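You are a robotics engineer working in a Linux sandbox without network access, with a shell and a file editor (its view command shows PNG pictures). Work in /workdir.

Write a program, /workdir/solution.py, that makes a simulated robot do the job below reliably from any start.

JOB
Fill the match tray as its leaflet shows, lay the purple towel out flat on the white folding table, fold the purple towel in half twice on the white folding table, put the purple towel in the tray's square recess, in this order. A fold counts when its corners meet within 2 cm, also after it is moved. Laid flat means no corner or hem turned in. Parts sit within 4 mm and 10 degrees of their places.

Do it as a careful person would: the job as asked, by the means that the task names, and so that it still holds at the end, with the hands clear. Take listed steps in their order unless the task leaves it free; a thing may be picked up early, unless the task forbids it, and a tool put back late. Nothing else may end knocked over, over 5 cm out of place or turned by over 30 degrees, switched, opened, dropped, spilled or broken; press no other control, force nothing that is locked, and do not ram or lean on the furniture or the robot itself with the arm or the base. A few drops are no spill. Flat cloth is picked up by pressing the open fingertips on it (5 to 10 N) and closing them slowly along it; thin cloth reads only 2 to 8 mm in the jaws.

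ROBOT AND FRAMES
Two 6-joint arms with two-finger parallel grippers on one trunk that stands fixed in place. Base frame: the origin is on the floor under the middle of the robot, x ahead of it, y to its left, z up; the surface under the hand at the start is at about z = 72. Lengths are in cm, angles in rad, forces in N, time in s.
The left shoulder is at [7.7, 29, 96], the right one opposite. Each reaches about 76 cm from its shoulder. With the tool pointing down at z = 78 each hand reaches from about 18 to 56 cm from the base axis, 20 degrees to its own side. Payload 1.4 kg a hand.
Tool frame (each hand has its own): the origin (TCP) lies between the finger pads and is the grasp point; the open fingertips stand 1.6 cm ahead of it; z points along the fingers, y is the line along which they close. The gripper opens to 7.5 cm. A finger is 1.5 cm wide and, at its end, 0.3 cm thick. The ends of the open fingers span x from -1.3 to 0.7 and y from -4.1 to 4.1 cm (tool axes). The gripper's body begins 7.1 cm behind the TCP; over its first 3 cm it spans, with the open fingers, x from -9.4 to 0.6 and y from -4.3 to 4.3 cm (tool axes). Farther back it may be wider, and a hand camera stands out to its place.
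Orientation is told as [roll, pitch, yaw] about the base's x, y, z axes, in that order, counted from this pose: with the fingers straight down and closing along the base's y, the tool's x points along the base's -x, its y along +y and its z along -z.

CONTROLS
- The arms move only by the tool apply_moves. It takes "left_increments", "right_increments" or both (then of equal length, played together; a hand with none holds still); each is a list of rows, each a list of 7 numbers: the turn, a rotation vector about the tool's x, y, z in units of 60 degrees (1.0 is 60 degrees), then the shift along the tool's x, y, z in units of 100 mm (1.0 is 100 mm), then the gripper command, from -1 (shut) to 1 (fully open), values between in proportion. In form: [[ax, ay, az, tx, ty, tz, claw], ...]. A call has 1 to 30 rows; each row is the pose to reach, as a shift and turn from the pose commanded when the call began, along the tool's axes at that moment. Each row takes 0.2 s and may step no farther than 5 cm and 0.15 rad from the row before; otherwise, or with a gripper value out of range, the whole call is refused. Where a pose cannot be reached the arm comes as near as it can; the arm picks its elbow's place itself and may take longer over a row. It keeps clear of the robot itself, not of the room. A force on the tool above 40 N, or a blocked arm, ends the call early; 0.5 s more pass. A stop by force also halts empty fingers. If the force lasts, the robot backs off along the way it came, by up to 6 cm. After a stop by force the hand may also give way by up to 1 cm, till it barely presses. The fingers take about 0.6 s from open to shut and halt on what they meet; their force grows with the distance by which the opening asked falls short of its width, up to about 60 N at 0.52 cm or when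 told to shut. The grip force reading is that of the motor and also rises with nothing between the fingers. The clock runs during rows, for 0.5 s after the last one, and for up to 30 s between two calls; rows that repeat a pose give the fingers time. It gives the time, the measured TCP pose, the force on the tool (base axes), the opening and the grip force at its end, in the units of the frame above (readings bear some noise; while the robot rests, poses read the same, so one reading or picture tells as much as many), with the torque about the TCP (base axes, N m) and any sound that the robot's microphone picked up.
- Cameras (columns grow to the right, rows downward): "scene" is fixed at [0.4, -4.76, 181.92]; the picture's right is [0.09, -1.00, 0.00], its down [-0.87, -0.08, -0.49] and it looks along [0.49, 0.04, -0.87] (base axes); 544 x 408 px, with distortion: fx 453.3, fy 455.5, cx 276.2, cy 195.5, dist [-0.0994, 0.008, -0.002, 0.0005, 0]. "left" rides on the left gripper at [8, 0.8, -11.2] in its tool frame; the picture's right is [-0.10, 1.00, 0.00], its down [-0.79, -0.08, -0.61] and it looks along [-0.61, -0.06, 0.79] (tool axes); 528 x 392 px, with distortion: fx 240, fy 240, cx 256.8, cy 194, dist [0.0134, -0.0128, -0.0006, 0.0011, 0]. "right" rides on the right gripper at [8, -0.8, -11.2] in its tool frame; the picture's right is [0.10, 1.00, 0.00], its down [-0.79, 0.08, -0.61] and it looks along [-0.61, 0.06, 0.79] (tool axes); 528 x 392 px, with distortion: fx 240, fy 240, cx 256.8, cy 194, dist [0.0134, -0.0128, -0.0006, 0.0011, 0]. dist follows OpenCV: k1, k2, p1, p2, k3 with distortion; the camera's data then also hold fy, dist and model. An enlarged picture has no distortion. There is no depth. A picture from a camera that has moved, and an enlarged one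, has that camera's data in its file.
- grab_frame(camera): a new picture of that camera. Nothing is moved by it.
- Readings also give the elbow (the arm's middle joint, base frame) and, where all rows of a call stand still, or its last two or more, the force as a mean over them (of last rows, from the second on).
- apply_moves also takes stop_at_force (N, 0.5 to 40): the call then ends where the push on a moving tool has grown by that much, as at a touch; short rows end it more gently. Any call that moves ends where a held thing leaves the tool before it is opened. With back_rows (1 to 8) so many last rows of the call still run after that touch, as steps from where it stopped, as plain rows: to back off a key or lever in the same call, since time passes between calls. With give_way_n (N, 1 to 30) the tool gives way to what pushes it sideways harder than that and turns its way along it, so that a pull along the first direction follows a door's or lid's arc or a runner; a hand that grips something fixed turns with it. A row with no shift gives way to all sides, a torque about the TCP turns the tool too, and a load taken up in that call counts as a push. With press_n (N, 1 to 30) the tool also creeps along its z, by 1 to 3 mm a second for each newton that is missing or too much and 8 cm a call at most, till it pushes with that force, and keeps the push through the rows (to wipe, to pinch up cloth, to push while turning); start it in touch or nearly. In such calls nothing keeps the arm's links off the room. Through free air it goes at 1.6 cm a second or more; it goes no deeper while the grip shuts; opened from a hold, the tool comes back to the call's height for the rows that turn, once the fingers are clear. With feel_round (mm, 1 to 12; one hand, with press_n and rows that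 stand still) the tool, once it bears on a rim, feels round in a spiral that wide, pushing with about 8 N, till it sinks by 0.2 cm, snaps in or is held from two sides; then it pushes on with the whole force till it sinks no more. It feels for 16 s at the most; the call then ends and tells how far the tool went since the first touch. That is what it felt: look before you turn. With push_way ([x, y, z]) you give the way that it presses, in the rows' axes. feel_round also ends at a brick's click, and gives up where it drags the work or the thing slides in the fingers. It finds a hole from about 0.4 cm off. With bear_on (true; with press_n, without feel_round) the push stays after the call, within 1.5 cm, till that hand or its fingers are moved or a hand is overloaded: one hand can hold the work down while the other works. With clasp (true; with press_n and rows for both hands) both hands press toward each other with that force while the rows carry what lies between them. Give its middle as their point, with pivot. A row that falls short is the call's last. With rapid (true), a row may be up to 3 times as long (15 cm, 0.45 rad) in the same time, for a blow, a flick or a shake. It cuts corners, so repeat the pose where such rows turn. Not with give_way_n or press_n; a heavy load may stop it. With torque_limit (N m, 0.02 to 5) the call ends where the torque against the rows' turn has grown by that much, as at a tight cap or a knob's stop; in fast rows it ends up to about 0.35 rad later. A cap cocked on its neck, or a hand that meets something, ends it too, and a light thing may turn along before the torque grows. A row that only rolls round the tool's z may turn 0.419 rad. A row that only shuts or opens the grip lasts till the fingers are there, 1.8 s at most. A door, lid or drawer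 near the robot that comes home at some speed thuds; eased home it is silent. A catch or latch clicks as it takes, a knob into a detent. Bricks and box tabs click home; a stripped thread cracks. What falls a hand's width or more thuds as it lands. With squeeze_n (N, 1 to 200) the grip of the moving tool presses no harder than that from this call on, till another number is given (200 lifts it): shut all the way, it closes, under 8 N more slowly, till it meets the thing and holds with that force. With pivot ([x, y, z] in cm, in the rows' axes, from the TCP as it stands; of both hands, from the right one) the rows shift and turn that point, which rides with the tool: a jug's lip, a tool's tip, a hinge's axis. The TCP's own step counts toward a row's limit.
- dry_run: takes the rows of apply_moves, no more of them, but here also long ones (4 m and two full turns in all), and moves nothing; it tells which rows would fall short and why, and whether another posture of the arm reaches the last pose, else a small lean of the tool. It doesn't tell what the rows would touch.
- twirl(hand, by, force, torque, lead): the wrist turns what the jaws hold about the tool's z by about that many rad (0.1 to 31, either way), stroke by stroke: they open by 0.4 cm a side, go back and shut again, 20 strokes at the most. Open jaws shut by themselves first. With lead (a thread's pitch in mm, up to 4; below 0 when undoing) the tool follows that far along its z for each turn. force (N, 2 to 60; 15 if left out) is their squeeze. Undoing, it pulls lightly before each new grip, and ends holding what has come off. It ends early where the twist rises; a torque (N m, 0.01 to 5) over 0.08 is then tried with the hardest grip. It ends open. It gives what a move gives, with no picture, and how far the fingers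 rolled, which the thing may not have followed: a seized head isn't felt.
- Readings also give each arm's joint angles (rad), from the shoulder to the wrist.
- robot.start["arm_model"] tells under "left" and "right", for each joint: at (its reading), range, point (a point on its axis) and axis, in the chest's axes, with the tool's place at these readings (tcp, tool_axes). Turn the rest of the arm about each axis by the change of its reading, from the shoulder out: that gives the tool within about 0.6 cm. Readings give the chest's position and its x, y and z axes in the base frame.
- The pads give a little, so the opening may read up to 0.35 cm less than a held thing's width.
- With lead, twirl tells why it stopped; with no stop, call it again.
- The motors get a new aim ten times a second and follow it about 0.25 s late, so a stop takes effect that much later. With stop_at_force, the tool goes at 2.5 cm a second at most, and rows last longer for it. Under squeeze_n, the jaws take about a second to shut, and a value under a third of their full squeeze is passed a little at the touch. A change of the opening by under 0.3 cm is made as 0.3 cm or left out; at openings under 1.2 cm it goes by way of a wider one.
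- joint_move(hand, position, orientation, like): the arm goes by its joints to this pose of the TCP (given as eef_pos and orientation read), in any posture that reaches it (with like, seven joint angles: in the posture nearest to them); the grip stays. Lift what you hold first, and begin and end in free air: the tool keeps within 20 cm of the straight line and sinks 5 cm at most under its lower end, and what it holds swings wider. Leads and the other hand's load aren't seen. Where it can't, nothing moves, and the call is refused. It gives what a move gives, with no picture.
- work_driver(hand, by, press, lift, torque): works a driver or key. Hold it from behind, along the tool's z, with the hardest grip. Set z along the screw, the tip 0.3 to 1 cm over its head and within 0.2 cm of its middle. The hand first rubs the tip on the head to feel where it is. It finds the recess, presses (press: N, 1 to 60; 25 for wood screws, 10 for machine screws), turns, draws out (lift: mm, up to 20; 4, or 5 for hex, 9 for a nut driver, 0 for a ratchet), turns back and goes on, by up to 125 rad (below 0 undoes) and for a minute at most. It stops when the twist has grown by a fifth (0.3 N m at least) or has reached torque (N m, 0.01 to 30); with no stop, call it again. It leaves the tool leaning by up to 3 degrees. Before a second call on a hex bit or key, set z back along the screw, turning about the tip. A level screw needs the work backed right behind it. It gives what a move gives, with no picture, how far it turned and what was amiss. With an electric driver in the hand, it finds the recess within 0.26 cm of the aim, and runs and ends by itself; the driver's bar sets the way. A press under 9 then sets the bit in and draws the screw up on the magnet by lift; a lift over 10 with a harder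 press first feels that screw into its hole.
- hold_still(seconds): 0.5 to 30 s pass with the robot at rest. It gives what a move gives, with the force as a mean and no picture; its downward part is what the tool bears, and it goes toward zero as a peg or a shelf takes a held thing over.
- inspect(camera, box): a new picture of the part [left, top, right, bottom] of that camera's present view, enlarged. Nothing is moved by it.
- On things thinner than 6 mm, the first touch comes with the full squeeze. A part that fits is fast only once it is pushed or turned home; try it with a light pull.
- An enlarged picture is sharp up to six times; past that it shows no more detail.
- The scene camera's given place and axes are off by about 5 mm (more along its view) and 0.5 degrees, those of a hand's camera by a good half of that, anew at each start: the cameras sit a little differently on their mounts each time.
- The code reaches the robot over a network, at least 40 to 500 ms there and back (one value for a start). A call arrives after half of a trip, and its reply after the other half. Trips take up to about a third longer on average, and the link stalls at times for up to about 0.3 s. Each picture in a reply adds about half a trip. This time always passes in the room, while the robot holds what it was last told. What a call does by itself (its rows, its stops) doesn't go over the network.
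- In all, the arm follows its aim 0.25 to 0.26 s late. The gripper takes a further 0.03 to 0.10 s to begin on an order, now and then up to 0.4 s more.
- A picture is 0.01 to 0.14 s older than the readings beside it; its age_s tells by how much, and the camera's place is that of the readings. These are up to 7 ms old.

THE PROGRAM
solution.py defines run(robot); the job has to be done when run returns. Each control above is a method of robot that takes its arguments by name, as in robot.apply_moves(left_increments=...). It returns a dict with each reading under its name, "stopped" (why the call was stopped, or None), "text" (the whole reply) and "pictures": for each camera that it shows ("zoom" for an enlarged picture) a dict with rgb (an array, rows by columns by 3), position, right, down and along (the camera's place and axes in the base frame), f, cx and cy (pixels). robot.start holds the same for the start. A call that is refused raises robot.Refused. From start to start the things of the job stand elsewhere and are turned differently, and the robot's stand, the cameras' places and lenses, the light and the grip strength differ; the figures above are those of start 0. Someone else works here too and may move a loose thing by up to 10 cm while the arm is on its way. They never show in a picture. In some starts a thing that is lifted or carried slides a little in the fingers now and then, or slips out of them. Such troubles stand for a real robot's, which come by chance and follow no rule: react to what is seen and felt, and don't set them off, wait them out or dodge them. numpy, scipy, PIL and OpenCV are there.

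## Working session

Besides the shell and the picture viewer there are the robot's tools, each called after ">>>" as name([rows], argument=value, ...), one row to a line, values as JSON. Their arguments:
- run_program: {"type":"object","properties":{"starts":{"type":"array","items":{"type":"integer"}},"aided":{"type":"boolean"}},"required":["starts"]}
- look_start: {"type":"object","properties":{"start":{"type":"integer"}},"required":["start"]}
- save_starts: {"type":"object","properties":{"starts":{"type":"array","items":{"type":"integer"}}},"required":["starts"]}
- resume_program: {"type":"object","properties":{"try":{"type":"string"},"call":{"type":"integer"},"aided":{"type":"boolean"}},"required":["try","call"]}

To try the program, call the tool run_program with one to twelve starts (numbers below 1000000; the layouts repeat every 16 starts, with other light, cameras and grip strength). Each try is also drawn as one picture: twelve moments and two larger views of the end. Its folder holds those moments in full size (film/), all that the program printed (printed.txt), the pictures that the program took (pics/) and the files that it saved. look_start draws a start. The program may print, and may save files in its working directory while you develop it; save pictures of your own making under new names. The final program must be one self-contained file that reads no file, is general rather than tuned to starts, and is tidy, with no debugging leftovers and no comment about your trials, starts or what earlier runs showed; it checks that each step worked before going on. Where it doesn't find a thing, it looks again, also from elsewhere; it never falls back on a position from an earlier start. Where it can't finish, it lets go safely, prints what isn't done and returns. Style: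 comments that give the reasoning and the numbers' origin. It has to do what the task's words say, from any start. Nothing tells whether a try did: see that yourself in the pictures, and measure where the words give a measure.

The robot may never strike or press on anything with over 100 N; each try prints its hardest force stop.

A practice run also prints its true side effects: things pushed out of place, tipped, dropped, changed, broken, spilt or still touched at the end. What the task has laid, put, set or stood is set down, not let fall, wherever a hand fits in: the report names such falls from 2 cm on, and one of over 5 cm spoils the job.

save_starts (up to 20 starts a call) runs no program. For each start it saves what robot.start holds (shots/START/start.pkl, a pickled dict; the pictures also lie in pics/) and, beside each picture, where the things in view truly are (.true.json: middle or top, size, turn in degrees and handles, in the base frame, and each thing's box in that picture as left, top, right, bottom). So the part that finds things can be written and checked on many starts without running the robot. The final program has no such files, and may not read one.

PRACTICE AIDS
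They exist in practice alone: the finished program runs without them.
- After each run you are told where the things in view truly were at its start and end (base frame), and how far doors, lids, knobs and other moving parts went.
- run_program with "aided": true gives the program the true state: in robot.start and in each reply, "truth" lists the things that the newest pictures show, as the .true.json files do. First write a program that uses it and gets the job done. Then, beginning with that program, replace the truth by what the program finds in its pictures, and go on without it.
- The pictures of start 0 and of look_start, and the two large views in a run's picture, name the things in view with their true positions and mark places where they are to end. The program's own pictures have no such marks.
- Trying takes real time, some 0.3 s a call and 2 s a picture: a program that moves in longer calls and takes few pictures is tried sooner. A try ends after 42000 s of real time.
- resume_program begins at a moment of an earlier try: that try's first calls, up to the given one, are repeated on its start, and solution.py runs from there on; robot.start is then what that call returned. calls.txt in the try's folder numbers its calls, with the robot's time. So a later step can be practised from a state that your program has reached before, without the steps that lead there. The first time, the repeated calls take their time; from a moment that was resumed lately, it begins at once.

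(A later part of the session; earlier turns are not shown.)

```bash
cd /workdir && ls src && wc -l src/* && cat src/80_towel.py
```

```text
10_base.py
20_rig.py
30_tray.py
40_parts.py
50_fill.py
60_outline.py
70_cloth.py
80_towel.py
90_main.py
base.py
dev.py
dev2.py
   227 src/10_base.py
   331 src/20_rig.py
   363 src/30_tray.py
   206 src/40_parts.py
   578 src/50_fill.py
   155 src/60_outline.py
   343 src/70_cloth.py
   549 src/80_towel.py
    34 src/90_main.py
   111 src/base.py
    46 src/dev.py
    90 src/dev2.py
  3033 total


# ------------------------------------------------------------------------------------------ the towel's three steps

HANG = 25.5     # fingertips this high over the table hold the towel by two corners just clear of it
MEET = 1.9      # corners have to meet within 2 cm, and pictures tell their distance to 1 or 2 mm
ROUNDS = 22     # looks at the towel, each followed by one step; six or seven do, and each mishap adds two to six
ASIDE = 5.0     # a pinch leaves a crease that would curl a corner for good, so hems are pinched this far from their ends


class Figure:
    """The towel lying as an oblong, with the axes ahead and left that are nearest to the robot's own."""

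    def __init__(self, corners):
        self.middle = corners.mean(0)
        edges = np.roll(corners, -1, 0) - corners
        self.ahead = max((unit(k * (edges[i] - edges[i + 2])) for i in (0, 1) for k in (1, -1)), key=lambda way: way[0])
        self.left = np.cross(UP, self.ahead)
        self.corners = {(i, j): corners[(corners @ (i * self.ahead + j * self.left)).argmax()]
                        for i in (1, -1) for j in (1, -1)}
        self.depths = [norm(self.corners[1, j] - self.corners[-1, j]) for j in (1, -1)]
        self.widths = [norm(self.corners[i, 1] - self.corners[i, -1]) for i in (1, -1)]

    @staticmethod
    def upright(middle, half, yaw):
        return Figure(square_about(middle, half, yaw)[[0, 2, 3, 1]])

    def local(self, steps):
        """How far these steps go ahead and to the left."""
        return steps @ np.transpose([self.ahead, self.left])

    def hem(self, i, j, aside=ASIDE, edges=2):
        """The grasp on the far (i = 1) or near (-1) hem, beside its left (j = 1) or right (-1) corner."""
        return Grasp(self.corners[i, j], [i * self.ahead, j * self.left][:edges], 1, aside)

    def side(self, j, layers):
        """The grasp in the middle of a stack's left or right side."""
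        return Grasp(self.corners[-1, j], [j * self.left, -self.ahead], layers, np.mean(self.depths) / 2)

    def shows(self, folds):
        """Whether its size is that of the towel after so many folds. A hem that is turned in takes 2 cm or more."""
        return all(TOWEL / 2 - 2.1 < min(sizes) and max(sizes) < TOWEL / 2 + 1.9 if halved else
                   TOWEL - 1.8 < min(sizes) and TOWEL - 1.4 < np.mean(sizes) and max(sizes) < TOWEL + 2
                   for sizes, halved in ((self.depths, folds > 0), (self.widths, folds > 1)))


class Corners:
    """Follows the towel's corners through both folds and into the recess, since the upper layers hide the lower ones.

    From the bottom up they end as A, B, C and D. The first fold lays B on A at the left and C on D at the right, and
    the second turns C and D over onto B. Steps are (ahead, left); the creeps are means, measured by following corners.
    """

    # Relative to D, on the way to the tray: the upper layers slide toward the raised crease less than the lower ones.
    CREEP = {'A': (0.15, -0.6), 'B': (0.35, 0.15), 'C': (0.5, 0.4)}

    def __init__(self, table):
        self.table, self.lowest, self.hidden = table, [], []
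        # The first fold's lead and shear, and the second fold's step, beyond the mirror image. In the second fold the
        # inner layer takes the shorter way and ends pi * LAYER, 1.7 cm, past the outer one; the shear makes up for part of it.
        self.aims, self.miss = {1: np.array([0.05, 0.45]), 2: np.array([0.3, 0.25])}, np.zeros(2)

    def sight(self, figure, j, layers):
        """The corners that show at the stack's near left (j = 1) or right (-1) end, the top one first; or None."""
        corner, diagonal = figure.corners[-1, j], unit(j * figure.left - figure.ahead)
        sights = (stack_corners(view, corner, diagonal, layers) for view in self.table.views_of(corner, 27, 6.5, True))
        return next((corners for corners in sights if corners is not None), None)

    def after_first_fold(self, figure):
        """How far apart the corners lie, or will lie in the recess if that is more."""
        ends, self.lowest, self.miss = [self.sight(figure, j, 2) for j in (1, -1)], [], np.zeros(2)
        if any(end is None for end in ends):
            return math.inf
        left, right = (max(end[0] - end, key=norm) for end in ends)
        self.lowest = [ends[0][0] - left, ends[0][0]]
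        left, right = figure.local(left), figure.local(right)
        # Lead moves both upper corners alike, and shear turns the upper hem. Both are right when 0.15 and 0.45 cm are left.
        self.miss = np.array([(left[0] + right[0]) / 2 + 0.15, (left[0] - right[0] + left[1] + right[1]) / 3.6 - 0.45])
        # These last two are means only, so they are allowed half a millimetre less.
        return max(norm(left), norm(right), norm(left + (0.25, 0.85)) + 0.05, norm(right * (0.9, -0.6) + (0.63, 1.87)) + 0.05)

    def after_second_fold(self, figure):
        """How far apart the corners lie, or will lie in the recess if that is more."""
        seen, self.hidden, self.miss = self.sight(figure, 1, 4), [], np.zeros(2)
        if seen is None or not self.lowest:
            return math.inf
        seen, lowest = figure.local(seen - seen[0]), figure.local(self.lowest - seen[0])
        self.hidden = list(lowest + [self.CREEP['A'], self.CREEP['B']])
        upper = [seen[0], seen[seen[:, 1].argmax()] + self.CREEP['C']]      # C juts out to the left
        self.miss = np.mean(upper, 0) - np.mean(self.hidden, 0)
        return max(pdist(np.r_[seen, lowest]).max(), pdist(upper + self.hidden).max())

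    def in_recess(self, figure):
        """How far apart the corners lie: those that show, and the lowest two where they are expected."""
        seen = self.sight(figure, 1, 4)
        return math.inf if seen is None else pdist([*figure.local(seen - seen[0]), *self.hidden]).max(initial=0.0)

    def learn(self, folds):
        """Half of a fold's miss is chance; the other half comes from this start's cloth and arms, and would come again."""
        self.aims[folds] -= 0.5 * np.clip(self.miss, -1.2, 1.2)


class Towel:
    """The work on the towel. folds tells how far it has got: None, 0 (laid flat), 1 or 2."""

    def __init__(self, table):
        self.table, self.rig = table, table.rig
        self.hands = dict(zip(self.rig.arms.values(), (1, -1)))     # each arm's own side
        self.middle, self.folds, self.tried, self.spreads = table.tray.point(10, 30, TABLE), None, [], 0
        self.chart, self.bare, self.site, self.corners = None, 1.0, None, Corners(table)
        self.survey()

    def survey(self):
        """Looks where the table is bare, and chooses the site for the flat towel. Under the towel, what was known stays."""
        tray, views = self.table.tray, []
        # Beside the tray and before the left shoulder, the parked arms hide the table from the scene camera.
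        for spot in tray.point(4, 44, TABLE), tray.point(-12, 38, TABLE), np.array([36.0, 24.0, TABLE]):
            views += itertools.islice(self.table.views_of(spot, 42), 1)
        self.rig.park(*self.hands, clear=square_about(tray.point(0, 44, TABLE), 16))
        self.chart, self.bare = bare_table(self.rig.look(), *views, under_towel=self.bare > 0)
        self.site = self.find_site()

    def room(self, points):
        """How far the bare table reaches around these points."""
        return sample(self.bare, self.chart.pixels(points))

    def find_site(self):
        """The place for the flat towel: on bare table, clear of the shelf, each corner in easy reach of its arm."""
        def cost(site):
            points = square_about(at(site, TABLE), TOWEL / 2, site[2], 9)
            reach = max(norm(points[i, :2] - SHOULDER[side][:2]) for i, side in ((80, 'left'), (72, 'right')))
            # The towel lands up to 2.5 cm off, and on its right a finger has to come down beside it later.
            free = self.room(points).reshape(9, 9)
            return (3 * max(0, 2.5 - free.min()) + 1.5 * max(0, 4.5 - free[:5, 0].min()) + 0.3 * max(0, reach - 54)
                    + 2 * max(0, reach - 61) + max(0, 26.5 - points[:, 0].min()) + 3 * abs(site[2])
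                    + max(0, self.table.first_tray.local(points)[:, 0].max() + 5 - LEAFLET))

        x, y, yaw = min(itertools.product(range(36, 48), range(-10, 36), np.arange(-40, 41, 8) * DEG), key=cost)
        return Figure.upright(np.array([x, y, TABLE]), TOWEL / 2, yaw)

    def see(self):
        """The towel's figure, if it lies as an oblong, and the holds for spreading it.

        The hands' cameras help out where the scene camera shows neither a whole oblong nor a good hold.
        """
        table, rig, views, holds, figure = self.table, self.rig, [], [], None
        rig.park(*self.hands, clear=square_about(self.middle, 16))
        found = towel_middle(rig.look())
        for arm in self.hands:
            found = found or search_with_hand(rig, arm, towel_middle)
        if not found:
            raise Trouble('the towel was not found')
        self.middle = found[0]
        # A hand's picture ends just below its camera, so the towel's near half may need one of its own.
        nearer = (table.views_of(self.middle - [shift, 0, 0], 42, 25) for shift in (0, 9))
        for view in itertools.chain([rig.look(None, square_about(self.middle, 17), 2.0)], *nearer):
            view.hidden = table.covered(view, table.parts)
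            views.append(view)
            outlines = [Outline(some, self.middle, 28, 2 ** (self.folds or 0)) for some in ([view], views)]
            holds += self.holds_for(outlines[0])
            for outline in outlines:
                corners = outline.oblong()
                if corners is not None and outline.seen.mean() > 0.93:
                    figure = Figure(corners)
                    if not self.folds or figure.shows(self.folds):
                        return figure, holds
            heap = self.folds is None and outline.area < 580 and max(holds, default=[0])[0] > 0.5
            if outline.seen.all() and heap or outline.seen.mean() > 0.97 and len(views) > 2:
                break
        # A crease that stands up at one end spoils a folded towel's straight sides; its corners are checked later anyway.
        box = Figure(outline.box())
        return box if self.folds and outline.seen.mean() > 0.93 and box.shows(self.folds) else figure, holds

    # ---- laying it flat

    def holds_for(self, outline):
        """Pairs of grasps by which the towel may open out, and single ones, as (promise, a tie-break, grasps).

        Best are two neighbouring corners, a hem's length apart; then a corner and the other end of what shows of its
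        hem. Either leaves the two trailing corners free for the next round. A heap can also be towed by one corner,
        which draws it out and into reach, but would spoil a towel that is mostly open. What has been tried promises less.
        """
        tips, count, options = outline.tips(), len(outline.points), []
        towing = 0.03 + ramp(outline.area, 430, 300)

        def beside(i, sense):
            """The grasp on the hem that leaves a tip forward (1) or backward (-1), if enough of that hem shows."""
            corner, run = tips[i][1], outline.hem(i, sense)
            along = unit(at(outline.points[(i + sense * min(run, 80)) % count], TABLE) - corner)
            # A short hem has to leave room for both hands.
            aside = np.interp(run, (140, 200), (3, ASIDE))
            return run >= 55 and Grasp(corner, [sense * np.cross(along, UP), -along], 1, aside)

        corners = {i: Grasp(place, sides) for i, (_, place, sides) in tips.items()}
        for i, (likeness, corner, _) in tips.items():
            options.append((0.1 * towing * likeness, [corners[i]]))
            for j in tips:
                between = tips[j][1] - corner
                if not 12 < norm(between) < TOWEL + 1.5:
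                    continue
                # Neighbouring corners have the cloth to one side of them; a hold across the middle leaves it doubled.
                promise = (math.sqrt((likeness + 0.05) * (tips[j][0] + 0.05)) * (0.4 + ramp(norm(between), 20, 24.5))
                           * ramp(cross(unit(between), outline.middle - corner), 0, 5) ** 2)
                for first, second in itertools.product((beside(i, 1), corners[i]), (beside(j, -1), corners[j])):
                    if first and second and promise > 0.02:
                        options.append((promise * (1 - 0.15 * (first.diagonal + second.diagonal)), [first, second]))
            for sense in 1, -1:
                run = outline.hem(i, sense)
                if run >= 100:
                    first = beside(i, sense)
                    spot = at(outline.points[(i + sense * min(run - 15, round(10 * (TOWEL - ASIDE)))) % count], TABLE)
                    options += [(likeness * run / 380, [first, Grasp(spot, first.sides[:1])]),
                                (towing * likeness * run / 450, [first])]

        def handy(hold):
            """An edge that runs ahead makes one arm reach across the other, above all if it is the towel's left one."""
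            spots = [grasp.spot for grasp in hold]
            loss = 0.75 if np.mean(spots, 0)[1] > outline.middle[1] else 0.25
            return (1 - loss * ramp(abs(unit(spots[0] - spots[-1])[0]), 0.8, 0.92)) * 0.85 ** sum(
                norm(spot - old) < 4 for spot in spots for old in self.tried)

        return [(promise * handy(hold), id(hold), hold) for promise, hold in options]

    def plan_spread(self, hold):
        """How the hands can take the towel by these grasps and lay it on the site, never turning it over; or None.

        Returns (cost, their first axes, their last axes, the grasps, the grasps at the end, the way of the laying).
        """
        site, options = self.site, []
        for arms, i in itertools.product(itertools.permutations(self.hands, len(hold)), (1, -1)):
            starts = {arm: hold[arms.index(arm)] for arm in self.hands if arm in arms}
            left, right = (list(starts.values())[k].point for k in (0, -1))
            ends = {arm: site.hem(i, self.hands[arm], start.aside, len(start.sides)) for arm, start in starts.items()}
            way, plan, extra = i * site.ahead, None, 0.0
            if len(hold) == 1:
                goal = ends[arms[0]].point
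                pull = unit(goal - left)
                plan = norm(goal - left) > 10 and transfer(self.table, starts, ends, self.towing, 40, 60)
                # A tow back across the heap would only roll it over; and what trails should end on the site.
< truncated lines 266-314 >
...ve, 4, 0.0, 0.08)
        self.tried = []
        follow(rig, curve, 18, 0.08)
        if len(starts) == 2:
            self.lay(curve(1.0), stops)
            self.tried = before[-4:] + [tip_of(arm) for arm in ends]
        self.middle = self.site.middle
        release(rig, {arm: end.shifted(tip_of(arm) - stops[arm][0]) for arm, end in ends.items()}, last)

    def lay(self, aloft, stops):
        """Pulls the hanging towel taut, and lays it down, dragging it after the hands to their stops."""
        top, goal = (np.mean([point for point, _ in each.values()], 0) for each in (aloft, stops))

        def hands(centre, span):
            return {arm: (centre + self.hands[arm] * span / 2 * self.site.left, R) for arm, (_, R) in stops.items()}

        span = asked = math.dist(*map(tip_of, stops))
        # The arms are springs: once the cloth is taut they lag, and 8 mm of that is a pull of 2 to 4 N.
        while asked - span < 0.8 and asked < TOWEL + 2:
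            asked += 1.3
            follow(self.rig, lambda t: hands(top, span + t * (asked - span)), 3)
            span = math.dist(*map(tip_of, stops))
        # The trailing edge first brushes the table, which flips a curled corner back before it can be caught under.
        follow(self.rig, lambda t: hands(at(top + min(1.0, t / 0.9) * (goal - top),
                                            TABLE + np.interp(t, (0, 0.3, 0.86, 1), (HANG, HANG - 5, 1.3, 0.5))), span), 26)

    # ---- folding it

    @staticmethod
    def arch(starts, ends):
        """The curve of a fold. It rises at 55 degrees: any steeper, it would pull the half that stays after it."""
        height = min(HANG - 4, 0.45 * max(norm(ends[arm][0] - start) for arm, (start, _) in starts.items()))
        return lambda t: {arm: (start + t * (ends[arm][0] - start) + height * math.sin(math.pi * t) * UP,
                                blend(R, ends[arm][1], t)) for arm, (start, R) in starts.items()}

    def fold(self, figure):
        """Folds the far half onto the near one with both hands, or then the right half onto the left one with one hand.

        The pinched spot goes to its mirror image. Returns False if the arms can't do that where the towel lies.
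        """
        rig, ahead, left = self.rig, figure.ahead, figure.left
        if self.folds == 0:
            if self.room(figure.corners[-1, -1] + TOWEL / 4 * ahead) < min(1.2, self.room(self.site.corners[-1, -1]) - 2):
                return False    # the second fold's outer finger would come down on something
            starts, targets = ({arm: figure.hem(i, j) for arm, j in self.hands.items()} for i in (1, -1))
            # Cloth doesn't shear, so the upper layer can only be set aside by turning it about the crease's middle.
            lead, shear = self.corners.aims[1]
            across, aims = ahead, {arm: (lead + j * shear * (1 - 2 * ASIDE / TOWEL)) * ahead
                                   + shear * (1 - 2 * BITE[1] / TOWEL) * left for arm, j in self.hands.items()}
        else:
            arm = rig.arms['left']
            starts, targets = {arm: figure.side(-1, 2)}, {arm: figure.side(1, 2)}
            across, aims = left, {arm: self.corners.aims[2] @ [ahead, left]}
        lift = (2 ** self.folds * LAYER + 0.15) * UP
        plan = transfer(self.table, starts, {arm: target.shifted(lift) for arm, target in targets.items()}, self.arch,
                        30, 9, mirrored=True)
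        if not plan:
            return False
        _, first, last = plan
        if self.folds:
            targets, starts = ({arm: sighted(rig, arm, grasps[arm], axes[arm])} for grasps, axes in ((targets, last), (starts, first)))
        bites = pinch(rig, starts, first)
        held = {arm: (tip_of(arm), arm.pose[1]) for arm in starts}

        def ends():
            result = {}
            for arm, target in targets.items():
                p, R = target.pose(last[arm], target.shut)
                spot = target.point + bites[arm] - 2 * (bites[arm] @ across) * across + aims[arm]
                result[arm] = target.shifted(at(spot - p - R @ target.finger(last[arm], target.shut), 0.0) + lift)
            return result

        def curve():
            return self.arch(held, {arm: end.held(last[arm]) for arm, end in ends().items()})

        follow(rig, curve(), 4, 0.0, 0.1)
        follow(rig, curve(), 16, 0.1, 0.8)
        targets = {arm: target.found_by(rig, arm) or target for arm, target in targets.items()}
        follow(rig, curve(), 7, 0.8, 0.98)
        trim(rig, {arm: (*end.pose(last[arm], end.shut), 0.0) for arm, end in ends().items()})
        release(rig, ends(), last)
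        self.folds += 1
        return True

    def unfold(self, figure, folds, stowed=False):
        """Takes the last of so many folds back, and returns whether the arms could.

        The upper half is turned over its crease; from the recess it is drawn out as far onto the site as an arm reaches.
        """
        rig, ahead, left, site = self.rig, figure.ahead, figure.left, self.site
        past = TOWEL / 2 + 0.5      # a little more than the half's length pulls the crease out
        if folds == 1:
            choices = [{arm: (Grasp(figure.corners[-1, j], [-ahead, j * left], 2, ASIDE, peel=True),
                              figure.hem(1, j).shifted(past * ahead)) for arm, j in self.hands.items()}]
        else:
            goals = ([(site.corners[-1, 1] - short * site.left, [site.left, -site.ahead]) for short in (0, 5, 10, 15)]
                     if stowed else [(figure.corners[-1, -1] - past * left, [-left, -ahead])])
            choices = [{arm: (Grasp(figure.corners[-1, 1], [left, -ahead], 4, aside, peel=True), Grasp(*goal, 2, aside))}
                       for goal in goals for aside in (TOWEL / 4, TOWEL / 4 + 3) for arm in self.hands]
        for choice in choices:
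            starts, ends = ({arm: pair[k] for arm, pair in choice.items()} for k in (0, 1))
            plan = transfer(self.table, starts, ends, self.arch, 30, 50 if stowed else 30, mirrored=not stowed)
            if plan:
                _, first, last = plan
                pinch(rig, starts, first)
                curve = self.arch({arm: (tip_of(arm), arm.pose[1]) for arm in starts},
                                  {arm: end.held(last[arm]) for arm, end in ends.items()})
                follow(rig, curve, 4, 0.0, 0.08)
                follow(rig, curve, 36 if stowed else 22, 0.08)
                release(rig, ends, last)
                self.folds, self.middle = folds - 1, site.middle
                return True
        return False

    # ---- putting it in the tray

    @staticmethod
    def sledging(arm, start, end, scooped, first, last):
        """The curve that draws the packet along behind its raised crease, from the fingertips' pose scooped.

        Hanging free, its layers would swing apart; lying flat, the lowest would drag behind. With the crease 8.5 cm up
        a third of it trails. Over the recess the crease comes down steeply, so that the corners stay where they are.
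        """
        (origin, R0), (goal, R1) = scooped, end.held(last)
        high = at(goal + 2 * end.inward, TABLE + 8.5)
        length = norm(high - origin)
        knots = np.array([origin, origin - length / 4 * start.inward, high + length / 2 * end.inward, high])

        def curve(t):
            if t > 0.8:
                down = (t - 0.8) / 0.2
                return {arm: (high + (goal - high) * [down ** 2, down ** 2, down], R1)}
            t /= 0.8
            place = np.array([(1 - t) ** 3, 3 * t * (1 - t) ** 2, 3 * t * t * (1 - t), t ** 3]) @ knots
            gone = norm((place - origin)[:2])
            R = blend(blend(R0, start.held(first)[1], ramp(gone, 2, 10)), R1, ramp(t, 0.25, 0.75))
            return {arm: (at(place, np.interp(gone, (0, 6), (origin[2], high[2]))), R)}

        return curve

    def plan_stow(self, arm, figure):
        """The grasps and the hand's axes at both ends of the packet's way, as (start, end, first, last).

        The hand takes the last crease 3.5 cm from the hems, which keeps the layers from rolling over each other there.
        Its tilt, and the packet's place and turn in the recess, are chosen so that it passes between shelf and balls.
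        """
        table, tray, yaw = self.table, self.table.tray, heading(figure.ahead)
        start = Grasp(figure.corners[-1, -1], [-figure.left, -figure.ahead], 4, 3.5)
        for tilt, shift, skew in sorted(itertools.product(range(-4, 37, 4), np.arange(-3, 5) * 0.5, range(-8, 13, 4)),
                                        key=lambda choice: norm(np.subtract(choice, (2, 0, 0)) / (8, 1, 6))):
            turn = rot([0, 0, tray.yaw + skew * DEG - yaw])
            # The crease is let go 9 mm up, with the packet a little left of the middle: it unrolls to the right.
            end = Grasp(tray.point(RECESS_U + shift, 0.8, TRAY_FLOOR + 0.9) + turn @ (start.point - figure.middle),
                        [turn @ side for side in start.sides], 4, start.aside)
            first, last = attitude(yaw, tilt * DEG), attitude(tray.yaw + skew * DEG, tilt * DEG)
            (p, R, _), (place, axes) = start.scooping(first, 2.2, 1.1), end.pose(last, end.shut)
            poses = [(p, R, 1.1), start.scooping(first, -1.2, 4.0), (place, axes, 3.0)]
            poses += [(place - 3 * end.inward + lift * UP, axes, 3.0) for lift in (1, HOVER)]
            if (all(arm.slack(p, R) > 0.02 and table.clearance(p + gripper_points(arm, gap) @ R.T, None, False) > 0.5
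                    for p, R, gap in poses)
                    and passable(table, self.sledging(arm, start, end, (p + R @ pad(R), R), first, last))):
                return start, end, first, last
        raise Trouble('the recess is out of reach')

    def stow(self, figure):
        """Takes the packet by its last crease, where no layer can slip out, and lays it in the recess."""
        table, rig, arm = self.table, self.rig, self.rig.arms['right']
        pose = table.lookout(arm, table.tray.point(0, 0), 34)
        if pose:
            rig.go(arm, *pose, OPEN)
            table.update_tray(arm)
        start, end, first, last = self.plan_stow(arm, figure)
        scoop(rig, arm, start, first)
        curve = self.sledging(arm, start, end, (tip_of(arm), arm.pose[1]), first, last)
        for rows, *part in (8, 0.0, 0.12), (30, 0.12, 0.8), (14, 0.8, 1.0):
            follow(rig, curve, rows, *part)
        unscoop(rig, arm, end)
        self.middle = table.tray.point(RECESS_U, 0, TRAY_FLOOR)

    def see_packet(self):
        """The packet's figure in a hand's picture of the recess, or None, and whether it lies inside that recess."""
        for view in self.table.views_of(self.middle, 30, 13):
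            outline = Outline([self.table.measure_tray(view) or view], self.middle, 16, 4)
            if outline.area > 100 and outline.seen.mean() > 0.9:
                inside = self.table.tray.local(np.c_[outline.points, np.zeros(len(outline.points))])[:, :2] - (RECESS_U, 0)
                figure = Figure(outline.box())
                if max(figure.depths + figure.widths) < TOWEL / 2 + 3.5:
                    return figure, (abs(inside) < np.add(RECESS_HALF, 0.3)).all()
                break
        return None, False

    def put_down(self):
        """After a mishap: whatever the shut jaws may still hold is laid down across the site, and let go."""
        rig, site = self.rig, self.site
        arms = [arm for arm in self.hands if arm.opening == 0]
        if not arms:
            return
        tips = {arm: tip_of(arm) for arm in arms}
        middle = np.mean(list(tips.values()), 0)
        if middle[2] > TABLE + 7:
            side = math.copysign(1, (middle - site.middle) @ site.ahead)
            for past, z in (5, middle[2]), (-8, TABLE + 2):
                place = at(site.middle + past * side * site.ahead, z)
                rig.move(in_step({arm: (*tip_pose(arm, at(tips[arm] - middle + place, place[2]), arm.pose[1]), 0.0)
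                                  for arm in arms}, 2.0), touching=True)
        else:
            rig.move(in_step({arm: (*tip_pose(arm, at(tips[arm], min(tips[arm][2], TABLE + 3)), arm.pose[1]), 0.0)
                              for arm in arms}, 1.0), touching=True)
        # A rolled hand rises as it opens, or its lower finger would push on the table.
        for rises in {arm: 2.3 * abs(arm.pose[1][2, 1]) for arm in arms}, dict.fromkeys(arms, HOVER):
            rig.move(in_step({arm: (arm.pose[0] + rises[arm] * UP, arm.pose[1], 4.5) for arm in arms}, 0.8), touching=True)

    def step(self, rounds_left):
        """Looks, and does the next step that the towel's shape allows; returns whether it now lies in the recess as asked.

        A fold whose corners are apart is taken back while there are rounds enough to do it again. Any other wrong shape
        is laid flat anew.
        """
        figure, holds = self.see()
        self.folds = next((folds for folds in (self.folds or 0, 0) if figure and figure.shows(folds)), None)
        gap = 0.0
        if self.folds:
            gap = self.corners.after_first_fold(figure) if self.folds == 1 else self.corners.after_second_fold(figure)
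            print(f'After fold {self.folds} the corners are expected to end {gap:.1f} cm apart.')
        if gap > MEET and rounds_left > 4:
            self.corners.learn(self.folds)
            went_on = self.unfold(figure, self.folds)
        elif self.folds == 2:
            self.stow(figure)
            packet, inside = self.see_packet()
            gap = self.corners.in_recess(packet) if inside else math.inf
            print(f'The corners lie {gap:.1f} cm apart in the recess.' if inside else 'The towel missed the recess.')
            if gap < MEET + 0.05:
                return True
            if inside and rounds_left < 5:
                self.folds = 1
                raise Trouble(f'the corners lie {gap:.1f} cm apart in the recess')
            self.folds = None
            if packet:
                self.unfold(packet, 2, stowed=True)
            return False
        elif self.folds is not None:
            went_on = self.fold(figure)
        else:
            # A doubled towel is best opened by turning its upper half back.
            went_on = figure and figure.shows(1) and self.unfold(figure, 1)
        if not went_on:
            self.folds, self.spreads = None, self.spreads + 1
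            # Something may have been moved onto the site.
            if self.spreads % 5 == 0:
                self.survey()
            self.spread(holds)
        return False

    def work(self):
        for rounds_left in reversed(range(ROUNDS)):
            try:
                if self.step(rounds_left):
                    return
            except (Mishap, self.rig.robot.Refused):
                self.put_down()
        raise Trouble('the towel would not ' + ('lie flat' if self.folds is None else 'stay folded'))
```

```bash
cd /workdir && sed -n 232,325p src/80_towel.py; cat src/90_main.py; cat build.sh; cat tmp/ed.py
```

```text
            left, right = (list(starts.values())[k].point for k in (0, -1))
            ends = {arm: site.hem(i, self.hands[arm], start.aside, len(start.sides)) for arm, start in starts.items()}
            way, plan, extra = i * site.ahead, None, 0.0
            if len(hold) == 1:
                goal = ends[arms[0]].point
                pull = unit(goal - left)
                plan = norm(goal - left) > 10 and transfer(self.table, starts, ends, self.towing, 40, 60)
                # A tow back across the heap would only roll it over; and what trails should end on the site.
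                extra = 4 * pull @ hold[0].inward + norm(goal - 14 * pull - site.middle) / 3
            elif i * cross(left - right, self.middle - right) > 0:
                # Cloth on the robot's side of the hands is laid down outward, the hands ending at the far edge.
                # They stay as far apart as they are. One that holds a plain hem takes all of the shortfall.
                loose = [arm for arm, grasp in starts.items() if len(grasp.sides) == 1] or list(starts)
                shortfall = np.subtract(*(math.dist(*(grasp.spot for grasp in each.values())) for each in (ends, starts)))
                for arm in loose:
                    ends[arm] = ends[arm].shifted(-shortfall / len(loose) * self.hands[arm] * site.left)
                plan = transfer(self.table, starts, ends, functools.partial(self.raising, way), 40, 70)
            if plan:
                options.append((plan[0] + extra, *plan[1:], starts, ends, way))
        return min(options, key=lambda option: option[0], default=None)

    @staticmethod
    def towing(starts, ends):
        """The curve that drags the heap over the table by one corner; sideways at first, to get round the ball rest."""
        return lambda t: {arm: (start + (ends[arm][0] - start) * [t ** 1.6, t, t] + min(3.0, 30 * t, 30 - 30 * t) * UP,
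                                blend(R, ends[arm][1], t)) for arm, (start, R) in starts.items()}

    @staticmethod
    def raising(way, starts, ends):
        """The curve from the pinches up to where the towel hangs, ready to be laid down along way to the ends."""
        (middle, across), (goal, onward) = (
            (np.mean(points, 0), (points[0] - points[-1]) * [1, 1, 0])
            for points in ([point for point, _ in stops.values()] for stops in (starts, ends)))
        # The laying is 31 cm long, so that it drags the towel's trailing edge straight; the shelf may cut it short.
        goal = goal - min(31.0, (goal[0] - 20.5) / max(way[0], 0.1)) * way
        turn = wrap(heading(onward) - heading(across))

        def curve(t):
            centre = at(middle + t * t * (goal - middle), middle[2] + (TABLE + HANG - middle[2]) * t * (2 - t))
            return {arm: (centre + sign * (0.5 - 0.02 * t) * rot([0, 0, t * t * turn]) @ across,
                          blend(starts[arm][1], ends[arm][1], t)) for arm, sign in zip(starts, (1, -1))}

        return curve

    def spread(self, holds):
        """One round of laying flat, by the most promising hold that the arms can take."""
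        rig = self.rig
        plan = next(filter(None, (self.plan_spread(hold) for *_, hold in sorted(holds, reverse=True))), None)
        if plan is None:
            raise Trouble('no place on the towel could be reached')
        _, first, last, starts, ends, way = plan
        before, self.tried = self.tried, self.tried + 4 * [grasp.spot for grasp in starts.values()]
        pinch(rig, starts, first)
        stops = {arm: ends[arm].held(R) for arm, R in last.items()}
        route = self.towing if len(starts) == 1 else functools.partial(self.raising, way)
        curve = route({arm: (tip_of(arm), arm.pose[1]) for arm in starts}, stops)
        follow(rig, curve, 4, 0.0, 0.08)
        self.tried = []
        follow(rig, curve, 18, 0.08)
        if len(starts) == 2:
            self.lay(curve(1.0), stops)
            self.tried = before[-4:] + [tip_of(arm) for arm in ends]
        self.middle = self.site.middle
        release(rig, {arm: end.shifted(tip_of(arm) - stops[arm][0]) for arm, end in ends.items()}, last)

    def lay(self, aloft, stops):
        """Pulls the hanging towel taut, and lays it down, dragging it after the hands to their stops."""
        top, goal = (np.mean([point for point, _ in each.values()], 0) for each in (aloft, stops))

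        def hands(centre, span):
            return {arm: (centre + self.hands[arm] * span / 2 * self.site.left, R) for arm, (_, R) in stops.items()}

        span = asked = math.dist(*map(tip_of, stops))
        # The arms are springs: once the cloth is taut they lag, and 8 mm of that is a pull of 2 to 4 N.
        while asked - span < 0.8 and asked < TOWEL + 2:
            asked += 1.3
            follow(self.rig, lambda t: hands(top, span + t * (asked - span)), 3)
            span = math.dist(*map(tip_of, stops))
        # The trailing edge first brushes the table, which flips a curled corner back before it can be caught under.
        follow(self.rig, lambda t: hands(at(top + min(1.0, t / 0.9) * (goal - top),
                                            TABLE + np.interp(t, (0, 0.3, 0.86, 1), (HANG, HANG - 5, 1.3, 0.5))), span), 26)

    # ---- folding it

    @staticmethod
    def arch(starts, ends):
        """The curve of a fold. It rises at 55 degrees: any steeper, it would pull the half that stays after it."""
        height = min(HANG - 4, 0.45 * max(norm(ends[arm][0] - start) for arm, (start, _) in starts.items()))
        return lambda t: {arm: (start + t * (ends[arm][0] - start) + height * math.sin(math.pi * t) * UP,
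                                blend(R, ends[arm][1], t)) for arm, (start, R) in starts.items()}

    def fold(self, figure):
        """Folds the far half onto the near one with both hands, or then the right half onto the left one with one hand.



# ------------------------------------------------------------------------------------------------------ the job

STEPS = ('fill the tray', 'lay the towel flat', 'fold it in half', 'fold it in half again', 'put it in the recess')


def review(table):
    """Looks into the tray once more. A part that no picture shows in its seat counts as not seated again."""
    unseen = table.parts
    views = itertools.chain(*(table.views_of(table.tray.point(u, 0), 30, 16) for u in (10, 15)))
    while unseen and (view := next(views, None)):
        unseen = [part for part in unseen if not check_seated(table, view, part)]
    for part in unseen:
        part.centre, part.likeness = None, 0.0
    return not unseen


def run(robot):
    rig, towel, undone = Rig(robot), None, STEPS
    try:
        table = Table(rig, calibrate(rig))
        fill_tray(table)
        undone, towel = STEPS[1:], Towel(table)
        towel.work()
        undone, towel = STEPS[:1], None
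        if not review(table):
            fill_tray(table)
        print('The job is done.')
    except (Trouble, robot.Refused) as trouble:
        if towel and towel.folds is not None:
            undone = undone[towel.folds + 1:]
        print(f'Stopped, because {trouble}. Not done: {", ".join(undone)}.')
    rig.park(*rig.arms.values())
#!/bin/bash
# usage: build.sh files...
cat "$@" > /workdir/solution.py
def sub(path,old,new,count=1):
    path='/workdir/src/'+path;s=open(path).read()
    assert old in s,(path,old[:60])
    open(path,'w').write(s.replace(old,new) if count==0 else s.replace(old,new,count))
def between(path,a,b,new):
    path='/workdir/src/'+path;s=open(path).read();i=s.index(a);j=s.index(b,i) if b else len(s)
    open(path,'w').write(s[:i]+new+s[j:])
B,R,T,P,F,C,M,DV='10_base.py','20_rig.py','30_tray.py','40_parts.py','50_fill.py','60_cloth.py','90_main.py','dev2.py'
```

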